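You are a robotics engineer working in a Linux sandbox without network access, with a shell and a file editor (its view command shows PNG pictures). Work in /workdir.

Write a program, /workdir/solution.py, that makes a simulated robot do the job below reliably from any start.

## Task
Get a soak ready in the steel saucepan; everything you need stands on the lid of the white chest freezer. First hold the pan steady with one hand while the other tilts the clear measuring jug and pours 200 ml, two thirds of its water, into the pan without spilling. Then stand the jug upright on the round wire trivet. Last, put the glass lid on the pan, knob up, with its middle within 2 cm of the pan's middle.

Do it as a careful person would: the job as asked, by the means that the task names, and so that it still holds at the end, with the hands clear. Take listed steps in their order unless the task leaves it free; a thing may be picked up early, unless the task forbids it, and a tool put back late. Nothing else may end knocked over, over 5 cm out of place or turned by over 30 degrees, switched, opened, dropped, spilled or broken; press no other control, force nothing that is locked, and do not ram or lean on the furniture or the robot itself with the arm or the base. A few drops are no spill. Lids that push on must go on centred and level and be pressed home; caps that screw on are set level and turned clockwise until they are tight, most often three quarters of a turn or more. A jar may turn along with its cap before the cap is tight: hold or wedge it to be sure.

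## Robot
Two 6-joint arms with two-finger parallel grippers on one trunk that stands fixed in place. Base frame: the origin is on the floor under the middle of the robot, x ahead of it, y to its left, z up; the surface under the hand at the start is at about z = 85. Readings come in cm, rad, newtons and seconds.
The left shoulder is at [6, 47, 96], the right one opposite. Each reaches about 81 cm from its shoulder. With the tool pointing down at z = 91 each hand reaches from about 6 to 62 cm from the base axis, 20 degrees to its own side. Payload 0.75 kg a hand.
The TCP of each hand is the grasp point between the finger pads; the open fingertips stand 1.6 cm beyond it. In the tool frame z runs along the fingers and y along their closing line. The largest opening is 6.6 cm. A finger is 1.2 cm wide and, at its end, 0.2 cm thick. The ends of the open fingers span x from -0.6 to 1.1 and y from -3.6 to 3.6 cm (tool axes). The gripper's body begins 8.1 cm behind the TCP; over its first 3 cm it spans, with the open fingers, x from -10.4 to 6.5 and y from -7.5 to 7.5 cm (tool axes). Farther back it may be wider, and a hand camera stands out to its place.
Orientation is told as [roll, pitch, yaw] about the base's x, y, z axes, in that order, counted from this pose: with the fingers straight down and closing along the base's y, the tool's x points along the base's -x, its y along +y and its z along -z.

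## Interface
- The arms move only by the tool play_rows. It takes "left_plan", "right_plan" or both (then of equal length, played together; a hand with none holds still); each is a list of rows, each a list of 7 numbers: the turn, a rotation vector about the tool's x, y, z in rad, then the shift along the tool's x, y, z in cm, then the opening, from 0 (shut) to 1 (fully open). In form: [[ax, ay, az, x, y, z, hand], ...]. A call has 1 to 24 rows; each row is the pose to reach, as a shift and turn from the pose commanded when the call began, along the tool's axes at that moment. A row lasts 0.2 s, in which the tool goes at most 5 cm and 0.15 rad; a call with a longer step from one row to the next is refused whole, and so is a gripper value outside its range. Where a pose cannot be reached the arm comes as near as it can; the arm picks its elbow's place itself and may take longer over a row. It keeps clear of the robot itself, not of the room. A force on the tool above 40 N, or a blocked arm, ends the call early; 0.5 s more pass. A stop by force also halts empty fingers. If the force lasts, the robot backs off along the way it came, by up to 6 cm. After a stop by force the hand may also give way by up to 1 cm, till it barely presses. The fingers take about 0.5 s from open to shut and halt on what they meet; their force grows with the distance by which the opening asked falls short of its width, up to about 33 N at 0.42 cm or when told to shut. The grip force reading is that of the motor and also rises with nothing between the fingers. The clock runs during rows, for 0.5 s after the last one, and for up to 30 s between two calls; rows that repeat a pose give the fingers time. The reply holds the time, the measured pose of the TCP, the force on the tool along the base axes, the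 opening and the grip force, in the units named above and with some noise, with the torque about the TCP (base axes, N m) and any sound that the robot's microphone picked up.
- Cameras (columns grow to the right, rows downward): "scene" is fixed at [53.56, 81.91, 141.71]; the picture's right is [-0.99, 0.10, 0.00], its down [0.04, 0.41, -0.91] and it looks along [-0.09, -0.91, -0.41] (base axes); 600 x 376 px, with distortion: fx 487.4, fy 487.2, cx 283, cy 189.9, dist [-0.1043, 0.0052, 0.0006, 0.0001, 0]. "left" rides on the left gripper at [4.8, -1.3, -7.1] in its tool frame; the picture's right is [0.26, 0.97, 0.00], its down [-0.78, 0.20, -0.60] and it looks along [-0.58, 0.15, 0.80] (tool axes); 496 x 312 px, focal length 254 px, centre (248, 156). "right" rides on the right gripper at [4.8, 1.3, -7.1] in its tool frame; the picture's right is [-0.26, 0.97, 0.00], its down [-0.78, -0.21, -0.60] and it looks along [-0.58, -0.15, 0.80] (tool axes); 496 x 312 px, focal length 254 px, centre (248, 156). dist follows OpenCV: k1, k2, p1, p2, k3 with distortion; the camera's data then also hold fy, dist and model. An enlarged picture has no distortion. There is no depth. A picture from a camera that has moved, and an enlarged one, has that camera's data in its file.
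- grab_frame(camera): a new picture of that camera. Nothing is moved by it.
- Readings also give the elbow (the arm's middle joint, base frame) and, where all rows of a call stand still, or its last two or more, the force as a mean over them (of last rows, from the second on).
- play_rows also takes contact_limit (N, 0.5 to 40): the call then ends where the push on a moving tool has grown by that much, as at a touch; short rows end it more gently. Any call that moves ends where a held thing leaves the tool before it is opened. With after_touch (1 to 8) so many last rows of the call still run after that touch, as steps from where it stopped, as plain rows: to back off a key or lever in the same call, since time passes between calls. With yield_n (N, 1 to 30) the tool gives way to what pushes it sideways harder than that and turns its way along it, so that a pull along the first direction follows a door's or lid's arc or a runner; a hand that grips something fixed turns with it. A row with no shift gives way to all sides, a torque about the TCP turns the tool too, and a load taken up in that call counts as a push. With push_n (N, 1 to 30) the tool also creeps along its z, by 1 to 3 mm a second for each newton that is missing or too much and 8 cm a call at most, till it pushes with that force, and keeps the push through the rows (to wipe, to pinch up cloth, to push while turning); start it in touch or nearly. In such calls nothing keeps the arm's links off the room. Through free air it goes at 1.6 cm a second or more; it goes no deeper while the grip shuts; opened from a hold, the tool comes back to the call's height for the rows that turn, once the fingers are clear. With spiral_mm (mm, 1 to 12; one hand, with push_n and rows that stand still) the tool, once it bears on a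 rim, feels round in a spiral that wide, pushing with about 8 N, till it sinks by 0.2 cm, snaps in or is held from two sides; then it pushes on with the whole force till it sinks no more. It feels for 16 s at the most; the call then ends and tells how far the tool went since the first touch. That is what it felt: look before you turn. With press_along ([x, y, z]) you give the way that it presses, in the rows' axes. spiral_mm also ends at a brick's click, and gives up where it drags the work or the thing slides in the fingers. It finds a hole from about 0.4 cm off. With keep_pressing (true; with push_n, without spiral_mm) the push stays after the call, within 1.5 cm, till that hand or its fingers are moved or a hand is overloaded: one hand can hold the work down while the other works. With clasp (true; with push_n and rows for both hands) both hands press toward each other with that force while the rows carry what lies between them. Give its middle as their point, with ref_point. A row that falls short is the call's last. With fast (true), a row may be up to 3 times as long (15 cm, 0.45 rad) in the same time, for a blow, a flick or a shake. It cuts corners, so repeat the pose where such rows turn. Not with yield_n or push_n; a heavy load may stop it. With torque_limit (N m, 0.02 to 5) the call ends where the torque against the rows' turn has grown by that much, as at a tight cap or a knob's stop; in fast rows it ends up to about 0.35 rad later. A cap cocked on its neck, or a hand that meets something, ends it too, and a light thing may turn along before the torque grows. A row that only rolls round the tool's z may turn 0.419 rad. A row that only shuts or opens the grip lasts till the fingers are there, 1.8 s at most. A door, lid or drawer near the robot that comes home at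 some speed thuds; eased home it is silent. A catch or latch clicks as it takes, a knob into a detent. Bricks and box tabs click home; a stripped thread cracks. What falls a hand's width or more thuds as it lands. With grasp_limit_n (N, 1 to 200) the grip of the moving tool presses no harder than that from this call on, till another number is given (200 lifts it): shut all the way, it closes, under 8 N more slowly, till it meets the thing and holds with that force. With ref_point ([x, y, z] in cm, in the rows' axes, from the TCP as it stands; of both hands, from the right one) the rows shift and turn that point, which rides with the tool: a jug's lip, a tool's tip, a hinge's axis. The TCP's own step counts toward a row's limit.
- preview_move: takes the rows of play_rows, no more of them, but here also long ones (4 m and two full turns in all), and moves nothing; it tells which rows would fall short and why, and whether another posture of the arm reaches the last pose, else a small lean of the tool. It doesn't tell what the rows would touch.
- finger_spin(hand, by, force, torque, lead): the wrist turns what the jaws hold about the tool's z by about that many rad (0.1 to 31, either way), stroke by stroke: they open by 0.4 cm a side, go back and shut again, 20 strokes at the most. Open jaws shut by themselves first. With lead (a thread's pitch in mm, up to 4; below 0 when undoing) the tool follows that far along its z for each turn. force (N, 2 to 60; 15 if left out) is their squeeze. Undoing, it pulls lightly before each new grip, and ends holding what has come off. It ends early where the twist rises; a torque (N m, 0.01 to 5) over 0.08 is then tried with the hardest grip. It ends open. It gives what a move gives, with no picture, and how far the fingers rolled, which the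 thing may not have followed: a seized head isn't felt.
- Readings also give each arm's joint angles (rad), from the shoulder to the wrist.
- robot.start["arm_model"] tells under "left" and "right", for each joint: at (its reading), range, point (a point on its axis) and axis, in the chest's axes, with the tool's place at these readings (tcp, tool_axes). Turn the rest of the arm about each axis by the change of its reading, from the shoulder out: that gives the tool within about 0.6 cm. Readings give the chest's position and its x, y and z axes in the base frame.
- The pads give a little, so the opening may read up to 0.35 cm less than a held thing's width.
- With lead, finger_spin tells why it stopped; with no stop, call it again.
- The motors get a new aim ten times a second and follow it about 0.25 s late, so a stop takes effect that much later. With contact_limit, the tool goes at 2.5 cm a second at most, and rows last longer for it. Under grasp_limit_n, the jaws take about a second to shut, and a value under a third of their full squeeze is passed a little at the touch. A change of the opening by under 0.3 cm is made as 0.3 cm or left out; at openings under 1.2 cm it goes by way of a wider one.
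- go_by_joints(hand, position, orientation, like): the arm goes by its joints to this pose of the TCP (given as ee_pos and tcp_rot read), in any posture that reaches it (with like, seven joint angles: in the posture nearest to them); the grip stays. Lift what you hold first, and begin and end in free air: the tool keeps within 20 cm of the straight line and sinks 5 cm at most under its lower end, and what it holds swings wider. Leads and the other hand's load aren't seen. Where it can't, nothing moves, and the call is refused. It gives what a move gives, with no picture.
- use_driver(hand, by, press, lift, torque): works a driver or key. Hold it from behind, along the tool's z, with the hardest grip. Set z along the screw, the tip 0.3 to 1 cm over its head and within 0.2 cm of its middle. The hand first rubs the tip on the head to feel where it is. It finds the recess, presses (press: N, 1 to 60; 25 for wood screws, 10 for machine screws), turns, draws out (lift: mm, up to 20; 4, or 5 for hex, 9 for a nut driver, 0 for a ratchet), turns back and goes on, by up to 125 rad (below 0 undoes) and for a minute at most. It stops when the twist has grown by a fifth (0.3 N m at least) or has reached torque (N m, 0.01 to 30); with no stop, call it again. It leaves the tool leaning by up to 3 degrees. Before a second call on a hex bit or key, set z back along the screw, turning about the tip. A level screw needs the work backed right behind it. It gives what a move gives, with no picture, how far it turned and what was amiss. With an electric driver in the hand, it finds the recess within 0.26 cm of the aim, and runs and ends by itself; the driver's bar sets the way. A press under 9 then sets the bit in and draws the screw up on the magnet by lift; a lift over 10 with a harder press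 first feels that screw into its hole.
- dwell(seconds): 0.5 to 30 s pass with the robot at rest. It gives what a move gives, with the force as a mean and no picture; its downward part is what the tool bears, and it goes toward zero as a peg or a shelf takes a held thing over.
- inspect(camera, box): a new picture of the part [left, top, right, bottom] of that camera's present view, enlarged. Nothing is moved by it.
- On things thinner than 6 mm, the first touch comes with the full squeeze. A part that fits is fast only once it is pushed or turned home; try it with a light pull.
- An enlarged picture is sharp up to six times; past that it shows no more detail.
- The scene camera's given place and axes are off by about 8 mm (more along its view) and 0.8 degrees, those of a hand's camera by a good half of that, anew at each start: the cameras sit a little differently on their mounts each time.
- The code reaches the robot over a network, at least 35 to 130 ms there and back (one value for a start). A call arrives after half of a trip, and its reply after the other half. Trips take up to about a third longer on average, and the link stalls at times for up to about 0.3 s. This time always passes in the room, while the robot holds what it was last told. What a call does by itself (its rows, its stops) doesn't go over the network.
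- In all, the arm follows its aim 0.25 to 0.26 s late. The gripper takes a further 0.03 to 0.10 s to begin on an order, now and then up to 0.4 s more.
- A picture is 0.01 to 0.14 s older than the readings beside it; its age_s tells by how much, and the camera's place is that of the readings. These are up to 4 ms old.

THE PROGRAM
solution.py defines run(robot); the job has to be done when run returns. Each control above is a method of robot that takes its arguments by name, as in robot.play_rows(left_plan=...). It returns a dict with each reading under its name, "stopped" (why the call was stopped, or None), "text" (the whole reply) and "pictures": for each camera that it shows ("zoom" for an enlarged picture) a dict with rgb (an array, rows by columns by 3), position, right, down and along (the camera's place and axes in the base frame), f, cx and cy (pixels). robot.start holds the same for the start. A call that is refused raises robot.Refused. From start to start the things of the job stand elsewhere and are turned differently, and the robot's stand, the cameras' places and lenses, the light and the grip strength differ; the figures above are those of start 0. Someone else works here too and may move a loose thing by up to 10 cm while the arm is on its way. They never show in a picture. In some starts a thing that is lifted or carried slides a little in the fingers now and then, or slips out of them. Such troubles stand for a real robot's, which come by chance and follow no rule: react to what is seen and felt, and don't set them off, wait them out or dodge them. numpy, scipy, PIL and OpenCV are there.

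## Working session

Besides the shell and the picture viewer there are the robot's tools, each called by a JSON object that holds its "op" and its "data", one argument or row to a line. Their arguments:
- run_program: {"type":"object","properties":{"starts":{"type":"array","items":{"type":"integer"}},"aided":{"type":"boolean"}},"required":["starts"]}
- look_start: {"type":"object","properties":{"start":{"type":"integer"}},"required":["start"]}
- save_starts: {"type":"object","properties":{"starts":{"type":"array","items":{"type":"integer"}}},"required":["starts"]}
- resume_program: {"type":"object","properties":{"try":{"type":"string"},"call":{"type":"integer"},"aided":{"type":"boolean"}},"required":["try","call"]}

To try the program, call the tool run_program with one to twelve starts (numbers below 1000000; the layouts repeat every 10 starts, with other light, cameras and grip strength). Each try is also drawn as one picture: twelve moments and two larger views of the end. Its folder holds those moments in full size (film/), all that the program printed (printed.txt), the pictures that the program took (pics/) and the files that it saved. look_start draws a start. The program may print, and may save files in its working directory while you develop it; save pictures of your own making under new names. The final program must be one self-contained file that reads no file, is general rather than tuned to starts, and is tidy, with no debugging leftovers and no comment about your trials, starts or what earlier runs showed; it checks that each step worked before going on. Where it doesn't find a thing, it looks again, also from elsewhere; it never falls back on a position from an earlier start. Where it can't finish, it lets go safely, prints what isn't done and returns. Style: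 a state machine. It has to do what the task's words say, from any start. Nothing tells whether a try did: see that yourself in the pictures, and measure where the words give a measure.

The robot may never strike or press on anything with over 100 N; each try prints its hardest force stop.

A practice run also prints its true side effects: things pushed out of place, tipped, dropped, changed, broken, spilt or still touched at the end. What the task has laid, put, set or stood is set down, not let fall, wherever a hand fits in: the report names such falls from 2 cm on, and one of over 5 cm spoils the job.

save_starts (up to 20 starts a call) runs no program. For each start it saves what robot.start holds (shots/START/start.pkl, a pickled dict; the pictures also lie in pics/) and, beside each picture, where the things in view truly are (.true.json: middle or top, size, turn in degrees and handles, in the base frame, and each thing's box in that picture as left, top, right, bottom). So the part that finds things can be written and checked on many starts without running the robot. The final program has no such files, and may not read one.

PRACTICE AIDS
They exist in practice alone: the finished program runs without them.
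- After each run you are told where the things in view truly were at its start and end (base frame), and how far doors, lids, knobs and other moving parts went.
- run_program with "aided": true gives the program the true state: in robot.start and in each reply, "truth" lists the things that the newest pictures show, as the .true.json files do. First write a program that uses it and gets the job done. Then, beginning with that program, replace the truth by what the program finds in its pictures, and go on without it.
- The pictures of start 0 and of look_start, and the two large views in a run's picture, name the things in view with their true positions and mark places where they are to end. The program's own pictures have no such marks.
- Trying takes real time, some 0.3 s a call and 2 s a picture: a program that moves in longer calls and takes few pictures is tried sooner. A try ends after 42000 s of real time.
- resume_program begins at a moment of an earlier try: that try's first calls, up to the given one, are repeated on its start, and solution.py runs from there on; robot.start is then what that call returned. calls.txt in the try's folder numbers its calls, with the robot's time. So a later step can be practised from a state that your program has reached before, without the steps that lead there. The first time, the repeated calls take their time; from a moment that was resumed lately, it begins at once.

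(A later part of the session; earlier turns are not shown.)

```bash
cd /workdir && ls -la . src dev && cat build.sh && wc -l src/* && cat src/10_head* src/20_shapes* src/25_kinematics*
```

```text
.:
total 48
drwxr-xr-x  8 agent agent 4096 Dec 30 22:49 .
drwxr-xr-x 22 root  root  4096 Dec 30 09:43 ..
-rwxr-xr-x  1 agent agent  411 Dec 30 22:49 build.sh
drwxr-xr-x  2 agent agent 4096 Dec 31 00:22 dev
drwxr-xr-x  2 agent agent 4096 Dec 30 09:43 pics
drwxr-xr-x 35 agent agent 4096 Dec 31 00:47 runs
drwxr-xr-x 22 agent agent 4096 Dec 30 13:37 shots
-rw-r--r--  1 agent agent 8781 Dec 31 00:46 solution.py
drwxr-xr-x  2 agent agent 4096 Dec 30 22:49 src
drwxr-xr-x  3 agent agent 4096 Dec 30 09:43 start0

dev:
total 76
drwxr-xr-x 2 agent agent 4096 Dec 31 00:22 .
drwxr-xr-x 8 agent agent 4096 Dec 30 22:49 ..
-rw-r--r-- 1 agent agent 2179 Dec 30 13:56 base.py
-rw-r--r-- 1 agent agent 1015 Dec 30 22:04 calib.py
-rw-r--r-- 1 agent agent  854 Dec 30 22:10 camfix.pkl
-rw-r--r-- 1 agent agent 3417 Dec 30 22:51 hooks.py
-rw-r--r-- 1 agent agent 4352 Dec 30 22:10 joint.py
-rw-r--r-- 1 agent agent 1410 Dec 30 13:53 kin.py
-rw-r--r-- 1 agent agent 2579 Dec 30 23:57 lg.py
-rw-r--r-- 1 agent agent 5038 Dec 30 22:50 mock.py
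-rw-r--r-- 1 agent agent  315 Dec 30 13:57 mont.py
-rw-r--r-- 1 agent agent 2517 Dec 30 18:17 mot.py
-rw-r--r-- 1 agent agent  962 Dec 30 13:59 rect.py
-rw-r--r-- 1 agent agent  665 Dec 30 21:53 show.py
-rw-r--r-- 1 agent agent 1305 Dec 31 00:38 slack.py
-rw-r--r-- 1 agent agent 3222 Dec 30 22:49 vt.py
-rw-r--r-- 1 agent agent  627 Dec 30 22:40 weir.py

src:
total 80
drwxr-xr-x 2 agent agent  4096 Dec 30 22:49 .
drwxr-xr-x 8 agent agent  4096 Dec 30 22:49 ..
-rw-r--r-- 1 agent agent  2152 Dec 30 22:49 10_head.py
-rw-r--r-- 1 agent agent  6837 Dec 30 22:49 20_shapes.py
-rw-r--r-- 1 agent agent  3719 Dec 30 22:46 25_kinematics.py
-rw-r--r-- 1 agent agent 12170 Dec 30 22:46 30_vision.py
-rw-r--r-- 1 agent agent  2299 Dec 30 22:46 35_pouring.py
-rw-r--r-- 1 agent agent  6876 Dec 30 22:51 40_arm.py
-rw-r--r-- 1 agent agent  5395 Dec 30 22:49 50_looking.py
-rw-r--r-- 1 agent agent 22803 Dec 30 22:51 60_job.py
#!/bin/bash
# build.sh            -> final program;  build.sh dev "python statements" -> with logging hooks
cd /workdir; cat src/*.py > solution.py
if [ "$1" = dev ]; then python3 - "$2" <<'P'
import sys
open('/workdir/solution.py','a').write(open('/workdir/dev/hooks.py').read().replace('#DEVFLAGS',sys.argv[1]))
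P
fi
python3 -c "import ast;ast.parse(open('/workdir/solution.py').read())" && wc -l solution.py
   99 src/10_head.py
  164 src/20_shapes.py
   90 src/25_kinematics.py
  248 src/30_vision.py
   49 src/35_pouring.py
  145 src/40_arm.py
  106 src/50_looking.py
  503 src/60_job.py
 1404 total
"""Pour 200 ml from the measuring jug into the saucepan, stand the jug on the trivet, put the lid on.

Lengths are in cm, volumes in ml and angles in rad unless they are named degrees. Things are
found by fitting their outlines to pictures: the scene camera tells roughly where they are and
how the held jug leans, and a hand's own camera guides it the rest of the way.
"""

import itertools
import math
from collections import Counter, namedtuple
from enum import Enum, auto
from functools import partial

import cv2
import numpy as np
from scipy.spatial.transform import Rotation

DEG = math.pi / 180
UP = np.array([0.0, 0.0, 1.0])
TABLE = 85.0


# ---------------------------------------------------------------- geometry

Pose = namedtuple("Pose", "p R")


def turn(vector):
    return Rotation.from_rotvec(vector).as_matrix()


def turn_of(R):
    return Rotation.from_matrix(R).as_rotvec()


def rot_y(angle):
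    return turn([0, angle, 0])


def rot_z(angle):
    return turn([0, 0, angle])


def toward(heading):
    return np.array([math.cos(heading), math.sin(heading), 0.0])


def heading_of(vector):
    return math.atan2(vector[1], vector[0])


def wrap(angle):
    return (angle + math.pi) % (2 * math.pi) - math.pi


def unit(v):
    return v / (np.linalg.norm(v, axis=-1, keepdims=True) + 1e-12)


def apart(a, b):
    """Horizontal distance."""
    return math.hypot(a[0] - b[0], a[1] - b[1])


def compose(a, b):
    return Pose(a.p + a.R @ b.p, a.R @ b.R)


def relative(a, b):
    """Pose b in the frame of pose a."""
    return Pose(a.R.T @ (b.p - a.p), a.R.T @ b.R)


def inverse(pose):
    return Pose(-pose.R.T @ pose.p, pose.R.T)


def shifted(pose, by):
    return Pose(pose.p + by, pose.R)


def backed(tool, by):
    return shifted(tool, -by * tool.R[:, 2])


def standing(place, heading=0.0, z=TABLE):
    return Pose(np.array([place[0], place[1], z]), rot_z(heading))


def levelling(R):
    """The smallest turn that sets the z axis of R upright."""
    axis = np.cross(R[:, 2], UP)
    return turn(unit(axis) * math.atan2(np.linalg.norm(axis), R[2, 2]))


def tilt_of(R):
    return math.acos(np.clip(R[2, 2], -1, 1))


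# ---------------------------------------------------------------- the things' outlines
# Each thing has its origin under the middle of its round body. The jug's x axis runs to
# its spout and the pan's to its handle. An outline is a list of strokes as seen from `eye`.

EDGE, DARK, WATER = range(3)            # any edge; dark inside; water inside
Stroke = namedtuple("Stroke", "points kind weight")

JUG_HEIGHT, JUG_FLOOR, JUG_BAR = 14.45, 0.35, 9.55
LIP = np.array([7.1, 0.0, JUG_HEIGHT])
FULL_LEVEL = 4.2
PAN_RIM, PAN_HEIGHT = 8.86, 9.25
LID_RIM, KNOB_HEIGHT, LID_SEAT = 9.0, 5.12, 8.6
TRIVET_RIM, TRIVET_HEIGHT = 11.5, 1.5


def circle(radius, z, angles):
    return np.stack([radius * np.cos(angles), radius * np.sin(angles), z + 0 * angles], -1)


def around(count):
    return np.linspace(0, 2 * math.pi, count + 1)


def drum(radius, low, high):
    return np.concatenate([circle(radius, z, around(16)) for z in (low, high)])


def near_side(eye, radius, count):
    """Angles of the part of an upright round wall that faces the eye."""
    half = math.acos(min(1.0, radius / max(math.hypot(eye[0], eye[1]), 1e-6)))
    return heading_of(eye) + np.linspace(-half, half, count + 1)


def flanks(eye, low, high, count, kind=EDGE):
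    """The two side lines of a cone between (radius, z) low and high."""
    slope = (high[0] - low[0]) / (high[1] - low[1])
    cosine = (low[0] + slope * (eye[2] - low[1])) / max(math.hypot(eye[0], eye[1]), 1e-6)
    if abs(cosine) > 0.95:
        return []
    radius, z = np.linspace(low, high, count + 1).T
    return [Stroke(circle(radius, z, heading_of(eye) + side * math.acos(cosine) + 0 * z)[::side], kind, 1.0)
            for side in (1, -1)]


def bar_sides(eye, middle, wide, thick):
    """The two side lines of a bar of oval section that lies in the plane y = 0."""
    along = unit(np.gradient(middle, axis=0))
    across, face = np.array([0.0, 1.0, 0.0]), np.cross(along, [0.0, 1.0, 0.0])
    out = unit(np.cross(along, middle - eye))
    a, b = wide * out[:, 1], thick * np.sum(out * face, -1)
    offset = ((wide * a)[:, None] * across + (thick * b)[:, None] * face) / np.hypot(a, b)[:, None]
    return [Stroke(middle + side * offset, EDGE, 1.0) for side in (1, -1)]


def jug_radius(z):
    return 4.98 + 0.0705 * z


def water_radius(level):
    return jug_radius(level) - 0.18


def volume_at(level):
    low, high = water_radius(JUG_FLOOR), water_radius(level)
    return math.pi * (level - JUG_FLOOR) * (low * low + low * high + high * high) / 3


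def level_of(volume):
    levels = np.linspace(JUG_FLOOR, JUG_HEIGHT, 30)
    return float(np.interp(volume, volume_at(levels), levels))


def jug_body(eye):
    front = near_side(eye, 5.0, 20) if eye[2] > 0 else around(40)
    return (flanks(eye, (jug_radius(0.5), 0.5), (jug_radius(12.8), 12.8), 20)
            + [Stroke(circle(4.87, 0.05, front), EDGE, 0.4), Stroke(circle(4.9, JUG_FLOOR, front), EDGE, 0.7)])


def jug_water(eye, level):
    if level is None or eye[2] < level + 2:
        return []
    surface = circle(water_radius(level), level, around(36))
    return [Stroke(surface, WATER, 1.0), Stroke(surface, EDGE, 0.5)]


def round_jug(eye, level=FULL_LEVEL):
    """What is the same from all sides of the standing jug."""
    return jug_body(eye) + jug_water(eye, level) + [Stroke(circle(5.94, JUG_HEIGHT, around(40)), EDGE, 0.7)]


def jug_handle(eye):
    arc = np.linspace(0, math.pi / 2, 6)
    x = np.r_[np.linspace(6.0, 7.8, 4)[:-1], 7.8 + 1.8 * np.sin(arc), np.linspace(9.6, 9.35, 13)[1:]]
    z = np.r_[[13.23] * 3, 11.43 + 1.8 * np.cos(arc), np.linspace(11.43, 3.6, 13)[1:]]
    return bar_sides(eye, np.stack([-x, 0 * x, z], -1), 1.16, 0.54)


def jug(eye, level=FULL_LEVEL):
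    angles = around(64) - math.pi
    spout = 1.1 * np.sin(np.clip(1 - np.abs(angles) / 0.52, 0, 1) * math.pi / 2) ** 2
    marks = [Stroke(circle(jug_radius(z), z, np.linspace(1.17, 1.48 - 0.14 * (i % 2), 4 - i % 2)), EDGE, 0.7)
             for i, z in enumerate([6.63, 8.07, 9.44, 10.8, 12.06])]
    rim = Stroke(circle(5.94 + spout, JUG_HEIGHT, angles), EDGE, 1.0)
    return jug_body(eye) + [rim] + jug_handle(eye) + marks + jug_water(eye, level)


def round_pan(eye):
    front = heading_of(eye)
    return [Stroke(circle(PAN_RIM, PAN_HEIGHT, front + np.linspace(1.1, 5.18, 37)), EDGE, 1.0),
            Stroke(circle(8.73, 9.15, front + np.linspace(-1.1, 1.1, 21)), EDGE, 1.0),
            Stroke(circle(8.39, 8.6, front + np.linspace(1.7, 4.58, 22)), DARK, 0.7),
            Stroke(circle(8.31, 0.0, near_side(eye, 8.31, 20)), EDGE, 0.7)] + flanks(eye, (8.49, 1.2), (8.49, 8.0), 8)


def pan(eye):
    knots = [10.0, 11.5, 13.5, 16.0, 19.0, 22.0, 24.5]
    x = np.linspace(knots[0], knots[-1], 21)
    z = np.interp(x, knots, [7.45, 7.98, 8.25, 8.1, 8.17, 8.56, 9.0])
    wide = np.interp(x, knots, [0.95, 0.82, 0.87, 1.0, 1.13, 1.26, 1.24])
    return round_pan(eye) + bar_sides(eye, np.stack([x, 0 * x, z], -1), wide, 0.6 * wide)


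def lid(eye):
    sight = unit(eye - KNOB_HEIGHT * UP)
    side = unit(np.cross(UP, sight))
    angles = around(36)[:, None]
    squash = math.sqrt(max(abs(sight[2]), 0.05))
    out = unit(np.cos(angles) * squash * side + np.sin(angles) * np.cross(sight, side))
    knob = KNOB_HEIGHT * UP + 1.4 * unit(out * [1, 1, 0]) + 0.65 * out
    stem = flanks(eye, (1.17, 3.05), (0.94, 3.75), 3, DARK) if sight[2] < 0.5 else []
    return stem + [Stroke(knob, DARK, 1.0), Stroke(circle(LID_RIM, 0.98, around(48)), EDGE, 1.0),
                   Stroke(circle(8.2, 1.27, around(40)), EDGE, 0.6)]


def round_trivet(eye):
    return [Stroke(circle(TRIVET_RIM, 1.27, around(80)), EDGE, 1.0)]


def trivet(eye):
    ends = [(math.sqrt(TRIVET_RIM ** 2 - y ** 2) - 0.7, y) for y in np.arange(-9.0, 9.1, 3.0)]
    return round_trivet(eye) + [Stroke(np.linspace([-x, y, 1.37], [x, y, 1.37], 9), EDGE, 1.0) for x, y in ends]


def finger_edges(gap, back):
    """The inner and the outer edge of the finger on the +y side, `back` cm from its tip."""
    back = np.asarray(back, float)[:, None]
    return ([0.0, gap / 2, 1.56] + back * [-0.335, 0.086, -1],
            [0.94, gap / 2 + 0.29, 1.56] + back * [0.214, 0.403, -1])


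def fingers(gap):
    """The fingers as their own camera sees them, in the tool's frame."""
    inner, outer = finger_edges(gap, np.linspace(0, 4.2, 15))
    tip = np.linspace(outer[0] - [0, 0.29, 0], inner[0], 7)
    return [Stroke((edge * [1, side, 1])[::side], DARK, 1.0) for edge in (outer[::-1], tip, inner) for side in (1, -1)]


def finger_bodies(gap):
    """Convex bodies that cover the fingers, in the tool's frame."""
    blade = np.concatenate(finger_edges(gap, [0, 6.5]))
    root = np.array([[x, gap / 2 + y, z] for x in (-2.0, 2.0) for y in (0.6, 3.4) for z in (-3.3, -5.5)])
    return [body * [1, side, 1] for body in (blade, root) for side in (1, -1)]


# ---------------------------------------------------------------- the arms' geometry

SHOULDER = {"left": np.array([6.0, 47.0, 96.0]), "right": np.array([6.0, -47.0, 96.0])}
JOINT_SIGN = {"left": np.array([-1, 1, 1, -1, 1, -1]), "right": np.ones(6)}
JOINT_RANGE = np.array([[-3.05, 3.05], [-1.81, 1.22], [0.04, 3.1], [-3.05, 3.05], [-1.83, 2.19], [-3.05, 3.05]])
ELBOW, FOREARM, HAND = np.array([5.95, 0.0, 30.0]), 30.0, 19.97
EASY_REACH, FULL_REACH = 56.5, 59.8
FINGERS_DOWN = np.diag([-1.0, 1.0, -1.0])
LENS = {"left": np.array([4.8, -1.3, -7.1]), "right": np.array([4.8, 1.3, -7.1])}
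SIGHT = np.array([-math.sin(24 * DEG), 0.0, math.cos(24 * DEG)])


def pointing(heading, dip):
    """Tool axes with the fingers along a heading, dipping below the level, the camera underneath."""
    return rot_z(heading) @ rot_y(math.pi / 2 + dip)


def bearing(side, place):
    return heading_of(place - SHOULDER[side])


def wrist_of(tool):
    return tool.p - HAND * tool.R[:, 2]


def stretch(side, tool):
    return np.linalg.norm(wrist_of(tool) - SHOULDER[side])


def postures(side, tool):
    """The sets of joint angles that reach a pose."""
    wrist, upper = wrist_of(tool) - SHOULDER[side], np.linalg.norm(ELBOW)
    cosine = (wrist @ wrist - upper ** 2 - FOREARM ** 2) / (2 * upper * FOREARM)
    if abs(cosine) > 1:
        return []
    waist, bend, crank = heading_of(wrist), math.acos(cosine), math.atan2(ELBOW[0], ELBOW[2])
    shoulder = (math.atan2(math.hypot(wrist[0], wrist[1]), wrist[2]) - crank
                - math.atan2(FOREARM * math.sin(bend), upper + FOREARM * cosine))
    M = (rot_z(waist) @ rot_y(shoulder + bend + crank)).T @ tool.R
    found = [JOINT_SIGN[side] * [waist, shoulder, bend + crank, math.atan2(s * M[1, 2], s * M[0, 2]),
                                 s * math.acos(np.clip(M[2, 2], -1, 1)), math.atan2(s * M[2, 1], -s * M[2, 0])]
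             for s in (1, -1)]
    return [q for q in found if leeway(q) > 0]


def leeway(joints):
    """How far the joints stay from their stops, in rad."""
    return min(np.min(joints - JOINT_RANGE[:, 0]), np.min(JOINT_RANGE[:, 1] - joints))


def follow(side, path, joints):
    """The joint angles along a path of poses, or None where the arm cannot follow it smoothly."""
    found = []
    for tool in path:
        options = postures(side, tool)
        if not options:
            return None
        joints = min(options, key=lambda q: np.abs(q - joints).sum())
        if found and np.abs(joints - found[-1]).max() > 1.2:
            return None
        found.append(joints)
    return np.array(found)


def ease(side, path, joints):
    """How well the arm can follow a path: below 0 it cannot, at 1 it has all the room it needs."""
    found = follow(side, path, joints)
    if found is None:
        return -1.0
    reach = (FULL_REACH - max(stretch(side, tool) for tool in path)) / 5
    return min(1.0, reach, min(map(leeway, found)) / 0.4, np.abs(found[:, 4]).min() / 0.6)


def drawn_in(side, tool):
    """The pose, moved towards the shoulder as far as is needed to reach it easily."""
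    wrist = wrist_of(tool) - SHOULDER[side]
    excess = math.hypot(wrist[0], wrist[1]) - math.sqrt(max(EASY_REACH ** 2 - wrist[2] ** 2, 0.0))
    return shifted(tool, -max(excess, 0.0) * toward(heading_of(wrist)))


def viewpoint(side, place, distance, steepest):
    """A pose from which the hand's camera sees a place clear of the fingers, or None."""
    for dip in np.arange(steepest, 34 * DEG, -5 * DEG):
        R = pointing(bearing(side, place), dip)
        tool = Pose(place - R @ (distance * SIGHT + LENS[side]), R)
        if stretch(side, tool) < EASY_REACH and postures(side, tool):
            return tool
    return None
```

```bash
cd /workdir && cat src/30_vision* src/35_pouring*
```

```text
# ---------------------------------------------------------------- fitting outlines to pictures

Fit = namedtuple("Fit", "p R score seen")


def merit(fit):
    """A fit's score, with the hidden part of the outline counted as a poor match."""
    return fit.score * max(fit.seen, 0.25) + 0.22 * (1 - fit.seen)


class View:
    """A picture with its camera, and the edge fields that outlines are matched against."""

    def __init__(self, picture):
        self.rgb = np.asarray(picture["rgb"], np.float32)
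        self.size = self.rgb.shape[1::-1]
        self.eye = np.array(picture["position"], float)
        self.axes = np.array([picture["right"], picture["down"], picture["along"]], float)
        self.focal = np.array([picture["f"], picture.get("fy") or picture["f"]], float)
        self.centre = np.array([picture["cx"], picture["cy"]], float) - 0.5
        self.dist = picture.get("dist")
        self.clear = np.zeros(self.rgb.shape[:2], np.float32)
        self.clear[2:-2, 2:-2] = 1
        self.fields = {}

    def project(self, points):
        local = (points - self.eye) @ self.axes.T
        depth = np.maximum(local[..., 2:], 0.5)
        flat = local[..., :2] / depth
        if self.dist is not None:
            r2 = np.minimum(np.sum(flat ** 2, -1, keepdims=True), 1.0)
            flat = flat * (1 + self.dist[0] * r2 + self.dist[1] * r2 ** 2)
        return flat * self.focal + self.centre

    def scale(self, point):
        """Pixels per cm at a point."""
        return self.focal[0] / max((point - self.eye) @ self.axes[2], 3.0)

    def hide(self, points, margin):
        """Leave out the part of the picture that a convex body covers."""
        hull = cv2.convexHull(np.clip(self.project(points), -4000, 4000).astype(np.int32))
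        cv2.fillConvexPoly(self.clear, hull, 0)
        cv2.polylines(self.clear, [hull], True, 0, 2 * margin + 1)
        self.fields = {}

    def hide_arms(self):
        """Leave out what is as black as the arms."""
        bright = cv2.GaussianBlur(self.rgb.max(-1), (0, 0), 1.0)
        black = (bright < 0.36 * np.percentile(bright, 90)).astype(np.uint8)
        self.clear[cv2.dilate(cv2.morphologyEx(black, cv2.MORPH_CLOSE, np.ones((9, 9))), np.ones((7, 7))) > 0] = 0
        self.fields = {}

    def field(self, kind, blur):
        """Edge direction and strength as a 2-vector; for EDGE the angle is doubled."""
        if (kind, blur) not in self.fields:
            if blur:
                found = cv2.GaussianBlur(self.field(kind, 0), (0, 0), blur) * math.hypot(blur, 1.0)
            else:
                found = self._edges(kind) * self.clear[..., None]
            self.fields[kind, blur] = found
        return self.fields[kind, blur]

    def _edges(self, kind):
        light = np.log(self.rgb + 25)
        if kind == WATER:
            image = cv2.GaussianBlur(light[..., 0] - light[..., 1:].mean(-1), (0, 0), 1.5)
        else:
            image = cv2.GaussianBlur(light.mean(-1), (0, 0), 0.7)
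        gx, gy = cv2.Scharr(image, -1, 1, 0) / 32, cv2.Scharr(image, -1, 0, 1) / 32
        power = gx ** 2 + gy ** 2
        floor = {WATER: 0.004, DARK: 0.06}.get(kind, 0.004) ** 2 + 3 * np.median(power)
        norm = floor + cv2.GaussianBlur(power, (0, 0), 2.5)
        if kind in (WATER, DARK):
            return np.dstack([gx, gy]) * (np.sqrt(power) / norm)[..., None] * 0.3
        return np.dstack([gx ** 2 - gy ** 2, 2 * gx * gy]) / norm[..., None] * 0.3

    @staticmethod
    def pick(image, pixels):
        shape = pixels.shape[:-1]
        flat = pixels.reshape(-1, shape[-1], 2).astype(np.float32)
        parts = [cv2.remap(image, flat[i:i + 30000], None, cv2.INTER_LINEAR) for i in range(0, len(flat), 30000)]
        return np.concatenate(parts).reshape(shape + image.shape[2:])


class Outline:
    """Short pieces of a thing's strokes, matched against a view for many poses at once."""

    def __init__(self, view, strokes, every=1):
        strokes = sorted(strokes, key=lambda s: s.kind)
        self.view = view
        self.ends = np.concatenate([np.stack([s.points[:-1], s.points[1:]]) for s in strokes], 1)[:, ::every]
        self.kind = np.concatenate([[s.kind] * (len(s.points) - 1) for s in strokes])[::every]
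        self.weight = np.concatenate([[s.weight] * (len(s.points) - 1) for s in strokes])[::every]
        self.points = np.concatenate([self._bowed(s.points) for s in strokes])[::every]

    @staticmethod
    def _bowed(points):
        """The middles of a stroke's pieces, on the smooth curve through its points."""
        bend = np.zeros_like(points)
        bend[1:-1] = points[:-2] + points[2:] - 2 * points[1:-1]
        return (points[:-1] + points[1:]) / 2 - (bend[:-1] + bend[1:]) / 16

    def place(self, p, R):
        """World points, pixels and outward image normals."""
        world = self.points @ R.transpose(0, 2, 1) + p[:, None]
        pixels = self.view.project(world)
        ahead = self.view.project(world + (self.ends[1] - self.ends[0]) @ R.transpose(0, 2, 1) * 0.05)
        return world, pixels, unit(ahead - pixels)[..., ::-1] * [-1, 1]

    def response(self, pixels, normals, blur):
        found = np.empty(pixels.shape[:-1], np.float32)
        for kind in np.unique(self.kind):
            part = self.kind == kind
            x, y = normals[..., part, 0], normals[..., part, 1]
            if kind == EDGE:
                x, y = x * x - y * y, 2 * x * y
            value = self.view.pick(self.view.field(kind, blur), pixels[..., part, :])
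            found[..., part] = value[..., 0] * x + value[..., 1] * y
        return found

    def scores(self, p, R, blur):
        found = []
        for i in range(0, len(p), 2000):
            _, pixels, normals = self.place(p[i:i + 2000], R[i:i + 2000])
            found.append(np.minimum(self.response(pixels, normals, blur), 0.6) @ self.weight)
        return np.concatenate(found) / (0.6 * self.weight.sum())

    def seen(self, p, R):
        return self.view.pick(self.view.clear, self.place(p, R)[1]) @ self.weight / self.weight.sum()

    def refine(self, p, R, guess, spread, reaches):
        """Draw each pose onto the nearest edges, held loosely to its guess."""
        view, steps = self.view, np.linspace(-2, 2, 9)
        middle = self.points.mean(0)
        for reach in reaches:
            world, pixels, normals = self.place(p, R)
            offsets = steps * reach
            found = self.response(pixels[:, None] + offsets[:, None, None] * normals[:, None], normals[:, None],
                                  1.0 if reach < 3 else 2.0)
            pull = np.maximum(found, 0) ** 3 * np.exp(-steps ** 2 / 3)[:, None]
            total = pull.sum(1)
            miss = np.sum(pull * offsets[:, None], 1) / (total + 1e-9)
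            trust = self.weight * total / (total + 0.05) / (6 * reach ** 2)
            local = (world - view.eye) @ view.axes.T
            depth = np.maximum(local[..., 2:], 0.5)
            slope = np.concatenate([normals, -np.sum(normals * local[..., :2], -1, keepdims=True) / depth], -1)
            slope = slope @ view.axes * view.focal[0] / depth
            pivot = p + R @ middle
            rows = np.concatenate([slope, np.cross(world - pivot[:, None], slope)], -1)
            weighted = (rows * trust[..., None]).transpose(0, 2, 1)
            astray = np.concatenate([pivot - guess.p - guess.R @ middle, turn_of(R @ np.swapaxes(guess.R, -1, -2))], -1)
            step = np.linalg.solve(weighted @ rows + np.diag(spread ** -2.0),
                                   1.5 * weighted @ miss[..., None] - (astray / spread ** 2)[..., None])[..., 0]
            R = turn(step[:, 3:]) @ R
            p = pivot + step[:, :3] - R @ middle
        return p, R


def spread_of(flat, height, tilt, heading):
    return np.array([flat, flat, height, tilt * DEG, tilt * DEG, heading * DEG]) + 1e-4


def eye_of(view, pose):
    return pose.R.T @ (view.eye - pose.p)


def polish(view, shape, pose, guess, spread, reaches=(2, 1.5, 1.2, 1, 1, 1)):
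    outline = Outline(view, shape(eye_of(view, pose)))
    p, R = outline.refine(pose.p[None], pose.R[None], guess, spread, reaches)
    seen = float(outline.seen(p, R)[0])
    return Fit(p[0], R[0], float(outline.scores(p, R, 1.0)[0]) / max(seen, 0.25), seen)


def distinct(outline, p, R, scores, count, gap):
    """Indices of the best poses that differ in the picture by more than `gap` pixels."""
    order = np.argsort(-scores)[:40 * count]
    pixels = outline.place(p[order], R[order])[1][:, ::4]
    chosen, free = [], np.ones(len(order), bool)
    while free.any() and len(chosen) < count:
        best = int(np.argmax(free))
        chosen.append(order[best])
        free &= np.linalg.norm(pixels - pixels[best], axis=-1).mean(1) > gap
    return np.array(chosen)


def fit_near(view, shape, guess, spread, tries=9000):
    """The pose of a thing that lies within about twice `spread` of the guess."""
    strokes = shape(eye_of(view, guess))
    coarse, fine = Outline(view, strokes, 2), Outline(view, strokes)
    middle = fine.points.mean(0)
    offsets = np.random.default_rng(0).normal(size=(tries, 6)) * spread
    offsets[0] = 0
    R = turn(offsets[:, 3:]) @ guess.R
    p = guess.p + guess.R @ middle + offsets[:, :3] - R @ middle
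    blur = 5.0 if view.scale(guess.p + guess.R @ middle) * spread[0] > 14 else 3.0
    best = distinct(coarse, p, R, coarse.scores(p, R, blur), 40, blur)
    p, R = fine.refine(p[best], R[best], guess, spread, (blur, blur, blur, 3, 3, 2.5, 2, 2, 1.5, 1.5))
    astray = np.concatenate([p + R @ middle - guess.p - guess.R @ middle, turn_of(R @ guess.R.T)], -1) / spread
    best = np.argmax(fine.scores(p, R, 1.0) - 0.003 * np.sum(astray ** 2, -1))
    return polish(view, shape, Pose(p[best], R[best]), guess, spread)


def find_round(view, shape, low, high, heights, spread, count=12):
    """Fits of a round thing that stands anywhere between two corners, the best first."""
    middle = standing((np.asarray(low) + high) / 2)
    blur = 3.0
    step = max(0.35, 1.2 * blur / view.scale(middle.p))
    x, y, z = np.meshgrid(np.arange(low[0], high[0], step), np.arange(low[1], high[1], step), heights)
    p = np.stack([x.ravel(), y.ravel(), z.ravel()], -1)
    facing = np.arctan2(view.eye[1] - p[:, 1], view.eye[0] - p[:, 0]) - heading_of(view.eye - middle.p)
    R = turn(facing[:, None] * UP)
    coarse = Outline(view, shape(eye_of(view, middle)), 2)
    fits = []
    for i in distinct(coarse, p, R, coarse.scores(p, R, blur), count, 2 * blur):
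        start = Pose(p[i], R[i])
        guess = standing(p[i], facing[i], np.mean(heights))
        fits.append(polish(view, shape, start, guess, spread, (4, 4, 3, 3, 2, 2, 1.5, 1.2, 1, 1)))
    return sorted(fits, key=lambda fit: -fit.score * max(fit.seen, 0.25) ** 0.5)


def fit_turned(view, shape, body, guess, spread):
    """Fits of a thing whose round body has been found, for each likely way it is turned, the best first."""
    lean = levelling(body.R).T
    headings = np.arange(0, 360, 4) * DEG
    scores = []
    for heading in headings:
        pose = Pose(body.p, lean @ rot_z(heading))
        scores.append(Outline(view, shape(eye_of(view, pose))).scores(pose.p[None], pose.R[None], 2.0)[0])
    scores = np.array(scores)
    peaks = np.flatnonzero((scores >= np.roll(scores, 1)) & (scores >= np.roll(scores, -1)))
    loose = np.r_[spread[:5], 10 * DEG]
    return sorted((polish(view, shape, Pose(body.p, lean @ rot_z(heading)), Pose(guess.p, rot_z(heading)), loose,
                          (3, 2.5, 2, 2, 1.5, 1.2, 1, 1))
                   for heading in headings[peaks[np.argsort(-scores[peaks])[:5]]]), key=merit, reverse=True)


def water_level(view, pose):
    """The height of the water on the axis of a jug that is about upright, and how clearly it shows."""
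    levels = np.arange(0.6, 6.0, 0.02)
    scores = []
    for level in levels:
        outline = Outline(view, jug_water(UP * 100, level))
        p, R = (pose.p + level * (pose.R[:, 2] - UP))[None], np.eye(3)[None]
        scores.append(outline.scores(p, R, 1.5)[0] / max(outline.seen(p, R)[0], 0.5))
    best = int(np.argmax(scores))
    return levels[best], scores[best]


# ---------------------------------------------------------------- pouring

ASKED, STATED_FILL, SHORT_MEASURE = 200.0, 300.0, 20.0
CREST, OUTFLOW = 12.7, 105.0            # where the spout begins, and ml/s for a head of 1 cm over it
POUR_PATH = np.array([                  # degrees of tilt; the lip's distance from the pan's middle; its height
    [0, 14.0, 20.0], [25, 10.0, 18.0], [50, 3.5, 14.8], [58, 3.5, 13.2], [70, 3.5, 12.0], [85, 3.5, 11.4]])


def pouring(pan_place, heading, degrees):
    """The jug's pose on its way to and from the pour."""
    short, height = (np.interp(degrees, POUR_PATH[:, 0], POUR_PATH[:, i]) for i in (1, 2))
    R = rot_z(heading) @ rot_y(degrees * DEG)
    return Pose(pan_place.p + height * UP - short * toward(heading) - R @ LIP, R)


def retained(degrees, heads):
    """What the tilted jug holds when the water stands by these heights over the spout's crest."""
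    z = np.arange(JUG_FLOOR + 0.05, JUG_HEIGHT, 0.1)
    radius, sine, cosine = water_radius(z), math.sin(degrees * DEG), math.cos(degrees * DEG)
    surface = CREST * cosine - water_radius(CREST) * sine + np.asarray(heads, float)[..., None]
    shore = np.clip((z * cosine - surface) / (sine * radius), -1, 1)
    return 0.1 * np.sum(radius ** 2 * (np.arccos(shore) - shore * np.sqrt(1 - shore ** 2)), -1)


def ready_tilt(volume):
    """A tilt in degrees that is well short of pouring."""
    return next((degrees for degrees in range(50, 10, -2) if retained(degrees + 8, 0) > volume), 10)


def pour_tilts(ready, top):
    """The tilt for each row: down to the top tilt, a pause, and briskly back to cut the stream."""
    rows = math.ceil((top - ready) / 6.5)
    return np.r_[np.linspace(ready, top, rows + 1)[1:], [top] * 6, np.linspace(top, ready, rows + 1)[1:]]


def left_after(volume, ready, top):
    heads = np.linspace(0, 4, 21)
    for degrees in np.repeat(pour_tilts(ready, top), 2):
        head = np.interp(volume, retained(degrees, heads), heads)
        volume -= 0.1 * OUTFLOW * head ** 2 / (1 + 0.1 * head)
    return volume


def top_tilt(volume, wanted, ready):
    """The tilt in degrees that leaves the wanted volume in the jug."""
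    tops = np.arange(86.0, ready + 5, -2)
    return float(np.interp(wanted, [left_after(volume, ready, top) for top in tops], tops))
```

```bash
cd /workdir && cat src/40_arm* src/50_looking*
```

```text
# ---------------------------------------------------------------- the arms

FULL_OPENING = 6.6
CLEAR = TABLE + 25                      # hands travel above this height
PARK = {side: Pose(np.array([22.0, y, 116.0]), FINGERS_DOWN) for side, y in (("left", 22.0), ("right", -22.0))}


class Setback(Exception):
    """A step did not go as planned."""


class Arm:
    """An arm and its camera. `pose` is where it reads to be, `aim` where it was last sent."""

    def __init__(self, robot, side):
        self.robot, self.side = robot, side
        self.read(robot.start)
        self.aim, self.opening, self.load = self.pose, 1.0, None
        view = View(robot.grab_frame(camera=side)["pictures"][side])
        fit = fit_near(view, lambda eye: fingers(self.gap), self.pose, spread_of(0.4, 0.4, 0.2, 0.2), 1500)
        self.lens_error = relative(self.pose, fit).p if fit.score > 0.45 else np.zeros(3)

    def read(self, reply):
        position, angles, self.force, joints = (np.array(reply[f"{self.side}_{name}"], float)
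                                                for name in ("ee_pos", "tcp_rot", "ft_force", "joint angles"))
        self.pose = Pose(position, Rotation.from_euler("xyz", angles).as_matrix() @ FINGERS_DOWN)
        self.gap = float(reply[f"{self.side}_finger_gap"])
        self.joints = np.delete(joints, 2)
        self.reply = reply

    def view(self):
        view = View(self.robot.grab_frame(camera=self.side)["pictures"][self.side])
        view.eye -= self.pose.R @ self.lens_error
        for body in finger_bodies(self.gap):
            view.hide(self.pose.p + body @ self.pose.R.T, 4)
        return view

    def levelled(self, fit):
        """Where a standing thing is, given that its seeming lean is the error of the hand's own."""
        level = levelling(fit.R)
        return Pose(self.pose.p + level @ (fit.p - self.pose.p), level @ fit.R)

    def call(self, control, aim, **arguments):
        try:
            self.read(control(**arguments))
        except self.robot.Refused as refusal:
            raise Setback(f"the {self.side} arm refused a move: {refusal}") from refusal
        self.aim = self.pose if self.reply["stopped"] else aim
        if self.reply["stopped"]:
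            raise Setback(f"the {self.side} arm was stopped: {self.reply['stopped']}")

    def play(self, aims, **options):
        for i in range(0, len(aims), 24):
            steps = [relative(self.aim, aim) for aim in aims[i:i + 24]]
            rows = [[*turn_of(step.R).tolist(), *step.p.tolist(), self.opening] for step in steps]
            self.call(self.robot.play_rows, aims[i:i + 24][-1], **{f"{self.side}_plan": rows}, **options)

    def glide(self, aims, speed=2.5):
        """Send the hand through some aims on straight lines, by `speed` cm a row."""
        rows, last = [], self.aim
        for aim in aims:
            swing = turn_of(last.R.T @ aim.R)
            count = math.ceil(max(np.linalg.norm(aim.p - last.p) / speed,
                                  np.linalg.norm(swing) / min(0.14, 0.06 * speed), 1))
            rows += [Pose(last.p + t * (aim.p - last.p), last.R @ turn(t * swing))
                     for t in np.arange(1, count + 1) / count]
            last = aim
        self.play(rows)

    def aim_for(self, pose):
        """The aim that makes up for the soft joints' present sag."""
        return Pose(self.aim.p + pose.p - self.pose.p, pose.R @ self.pose.R.T @ self.aim.R)

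    def sweep(self, poses, speed=2.5):
        self.glide([self.aim_for(pose) for pose in poses], speed)

    def reach(self, pose, speed=2.0, passes=3, within=0.2):
        """Go to a pose and correct until the readings agree with it."""
        for _ in range(passes):
            self.sweep([pose], speed)
            miss = relative(pose, self.pose)
            if np.linalg.norm(miss.p) < within and np.linalg.norm(turn_of(miss.R)) < within * 6 * DEG:
                return
        if np.linalg.norm(miss.p) > 3.0:
            raise Setback(f"the {self.side} hand stays {np.linalg.norm(miss.p):.0f} cm from where it should be")

    def above(self, pose, height=CLEAR):
        return drawn_in(self.side, shifted(pose, max(height - pose.p[2], 0.0) * UP))

    def travel(self, pose):
        """Take the empty hand to a pose by way of the free air above the things."""
        if self.pose.p[2] < CLEAR - 3:
            self.glide([self.above(self.aim)], 3.5)
        over = self.above(pose)
        options = postures(self.side, over)
        if not options:
            raise Setback(f"the {self.side} arm cannot reach that far")
        joints = min(options, key=lambda q: np.abs(q - self.joints).sum())
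        self.call(self.robot.go_by_joints, over, hand=self.side, position=over.p.tolist(),
                  orientation=Rotation.from_matrix(over.R @ FINGERS_DOWN).as_euler("xyz").tolist(),
                  like=np.insert(joints, 2, 0.0).tolist())
        if np.linalg.norm(pose.p - over.p) > 0.3:
            self.glide([pose], 3.0)

    def open(self, opening):
        self.load = None
        if abs(opening * FULL_OPENING - self.gap) > 0.3 or opening != self.opening:
            self.opening = opening
            self.play([self.aim] * 4, grasp_limit_n=200)

    def grip(self, thing, gaps, shift=np.zeros(3), force=200):
        """Shut the fingers, and make sure by their gap that they hold the thing."""
        self.opening = 0.0
        self.play([shifted(self.aim, min(1.0, i / 3) * shift) for i in range(1, 8)], grasp_limit_n=force)
        self.load, self.gaps = thing, gaps
        self.check_grip(self.reply)

    def check_grip(self, reply):
        """Raise if the readings show that the fingers no longer hold their load."""
        self.read(reply)
        if self.load and not self.gaps[0] < self.gap < self.gaps[1]:
            thing, self.load = self.load, None
            raise Setback(f"the {self.side} hand does not hold the {thing.name}")

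    def set_down(self, drop):
        """Lower the load by about `drop` cm until it rests on something."""
        self.glide([shifted(self.aim, -max(drop - 1.0, 0.0) * UP)], 0.8)
        sag, force = self.aim.p[2] - self.pose.p[2], self.force[2]
        for _ in range(7):
            self.glide([shifted(self.aim, -0.6 * UP)], 0.3)
            lag = sag - self.aim.p[2] + self.pose.p[2]
            if lag > 0.7 and self.force[2] > force + 2.5 or lag > 1.5:
                self.glide([shifted(self.aim, 0.7 * lag * UP)])
                return
        raise Setback(f"nothing bears the {self.load.name}")

    def withdraw(self, opening):
        """Open the fingers and back away from whatever is between them."""
        self.open(opening)
        if self.pose.p[2] < CLEAR - 3:
            away = backed(self.aim, 5.0 if self.aim.R[2, 2] < -0.9 else 7.0)
            self.glide([away], 1.2)
            self.glide([self.above(away)], 3.5)


# ---------------------------------------------------------------- finding the things

TABLE_CORNERS = (28.0, -36.0), (80.0, 42.0)
SEARCH_SPOTS = [np.array([x, y, TABLE]) for x in (42.0, 64.0) for y in (-20.0, 2.0, 24.0)]
SCENE_SPREAD = spread_of(2.0, 1.2, 0.7, 0.1)


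class Thing:
    """A thing's outlines, how it is best looked at, and where it is known to stand."""

    def __init__(self, name, body, shape, middle, size, distance, dip, sure):
        self.name, self.body, self.shape = name, body, shape
        self.middle, self.size = np.array(middle, float), size
        self.distance, self.dip, self.sure = distance, dip * DEG, sure
        self.place = None

    def middle_at(self, pose):
        return pose.p + pose.R @ self.middle

    def whole_fit(self, view, body, guess, spread):
        """The fit of all of the thing, given that of its round body."""
        return body if self.shape is self.body else fit_turned(view, self.shape, body, guess, spread)[0]


class Scene:
    """The fixed camera. `error` is by how much it places things differently from the hands."""

    def __init__(self, robot):
        self.robot = robot
        self.whole = View(robot.grab_frame(camera="scene")["pictures"]["scene"])
        self.error, self.errors, self.sighted = np.zeros(3), {}, {}

    def zoom(self, thing, place, half):
        """An enlarged picture of `half` cm above and below a place, less what hides the thing there."""
        size = np.array(self.whole.size)
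        reach = np.minimum(half * self.whole.scale(place) * np.array([1.6, 1.0]), size / 2)
        centre = np.clip(self.whole.project(place), reach, size - reach)
        box = np.round(np.r_[centre - reach, centre + reach]).astype(int).tolist()
        view = View(self.robot.inspect(camera="scene", box=box)["pictures"]["zoom"])
        if thing.name == "jug":
            view.hide_arms()
        for name, radius, height in (("pan", PAN_RIM, PAN_HEIGHT), ("lid", LID_RIM, 1.5)):
            other = self.sighted.get(name)
            if other and name != thing.name and (thing.name == "trivet" or (other.p - place) @ view.axes[2] < -5):
                view.hide(other.p + drum(radius, 0, height), 3)
        return view

    def confirm(self, thing, pose, height):
        """The thing's fit if it stands within a few cm of a pose, else None."""
        guess = standing(pose.p, heading_of(pose.R[:, 0]), height)
        view = self.zoom(thing, guess.p + thing.middle[2] * UP, thing.size)
        fit = thing.whole_fit(view, fit_near(view, thing.body, guess, SCENE_SPREAD, 4000), guess, SCENE_SPREAD)
        return fit if fit.score > thing.sure and fit.seen > 0.35 else None

    def find(self, thing):
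        """Look where the thing was, then all over the table; tell whether its place is now known."""
        fit = thing.place and self.confirm(thing, shifted(thing.place, self.error), thing.place.p[2])
        height = thing.place.p[2] if fit else TABLE
        if not fit:
            view = self.zoom(thing, np.array([52.0, 0.0, TABLE + 3]), 24)
            candidates = find_round(view, thing.body, *TABLE_CORNERS, [TABLE], spread_of(3, 1, 0.7, 0.1))
            fit = next(filter(None, (self.confirm(thing, pose, TABLE) for pose in candidates[:3])), None)
        self.sighted[thing.name] = fit
        if fit:
            thing.place = standing(fit.p - self.error, heading_of(fit.R[:, 0]), height)
        return fit is not None

    def shows_moved(self, thing):
        """Whether the thing plainly stands somewhere else than when this camera last saw it."""
        before, place = self.sighted.get(thing.name), thing.place
        if not before:
            return False
        if self.find(thing) and apart(self.sighted[thing.name].p, before.p) > 3.0:
            return True
        self.sighted[thing.name], thing.place = before, place
        return False

    def compare(self, thing):
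        """Learn this camera's error from a thing whose place a hand has just found."""
        fit = self.sighted.get(thing.name)
        if fit and apart(fit.p, thing.place.p) < 4.5:
            self.errors[thing.name] = fit.p - thing.place.p
            self.error = np.mean(list(self.errors.values()), 0)


def search(view, thing, spot):
    """The best fit of a thing in a hand's view of a spot, or None."""
    spread = spread_of(3, 1.5, 3, 0.1)
    body = find_round(view, thing.body, spot[:2] - 14, spot[:2] + 14, [spot[2] - 1, spot[2] + 1.5], spread)[0]
    found = thing.whole_fit(view, body, standing(body.p, 0, spot[2]), spread)
    if thing.place and apart(thing.place.p, spot) < 1:
        expected = fit_near(view, thing.shape, thing.place, spread_of(2.0, 1.3, 3, 4))
        if expected.score > 0.28 and merit(expected) > merit(found) - 0.04:
            return expected
    return found if found.score > 0.38 and found.seen > 0.4 else None


def track(view, thing, expected, least):
    """The thing's fit close to where it is expected, or None if it does not show clearly there."""
    near = fit_near(view, thing.shape, expected, spread_of(1.2, 1.0, 2.2, 2.5), 6000)
    far = fit_near(view, thing.shape, expected, spread_of(5.0, 0.7, 1.2, 2.0))
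    if far.score > least and merit(far) > merit(near) + 0.04 and apart(far.p, near.p) > 2.5:
        raise Setback(f"the {thing.name} is no longer where it was")
    return near if near.score > least and near.seen > 0.1 else None
```

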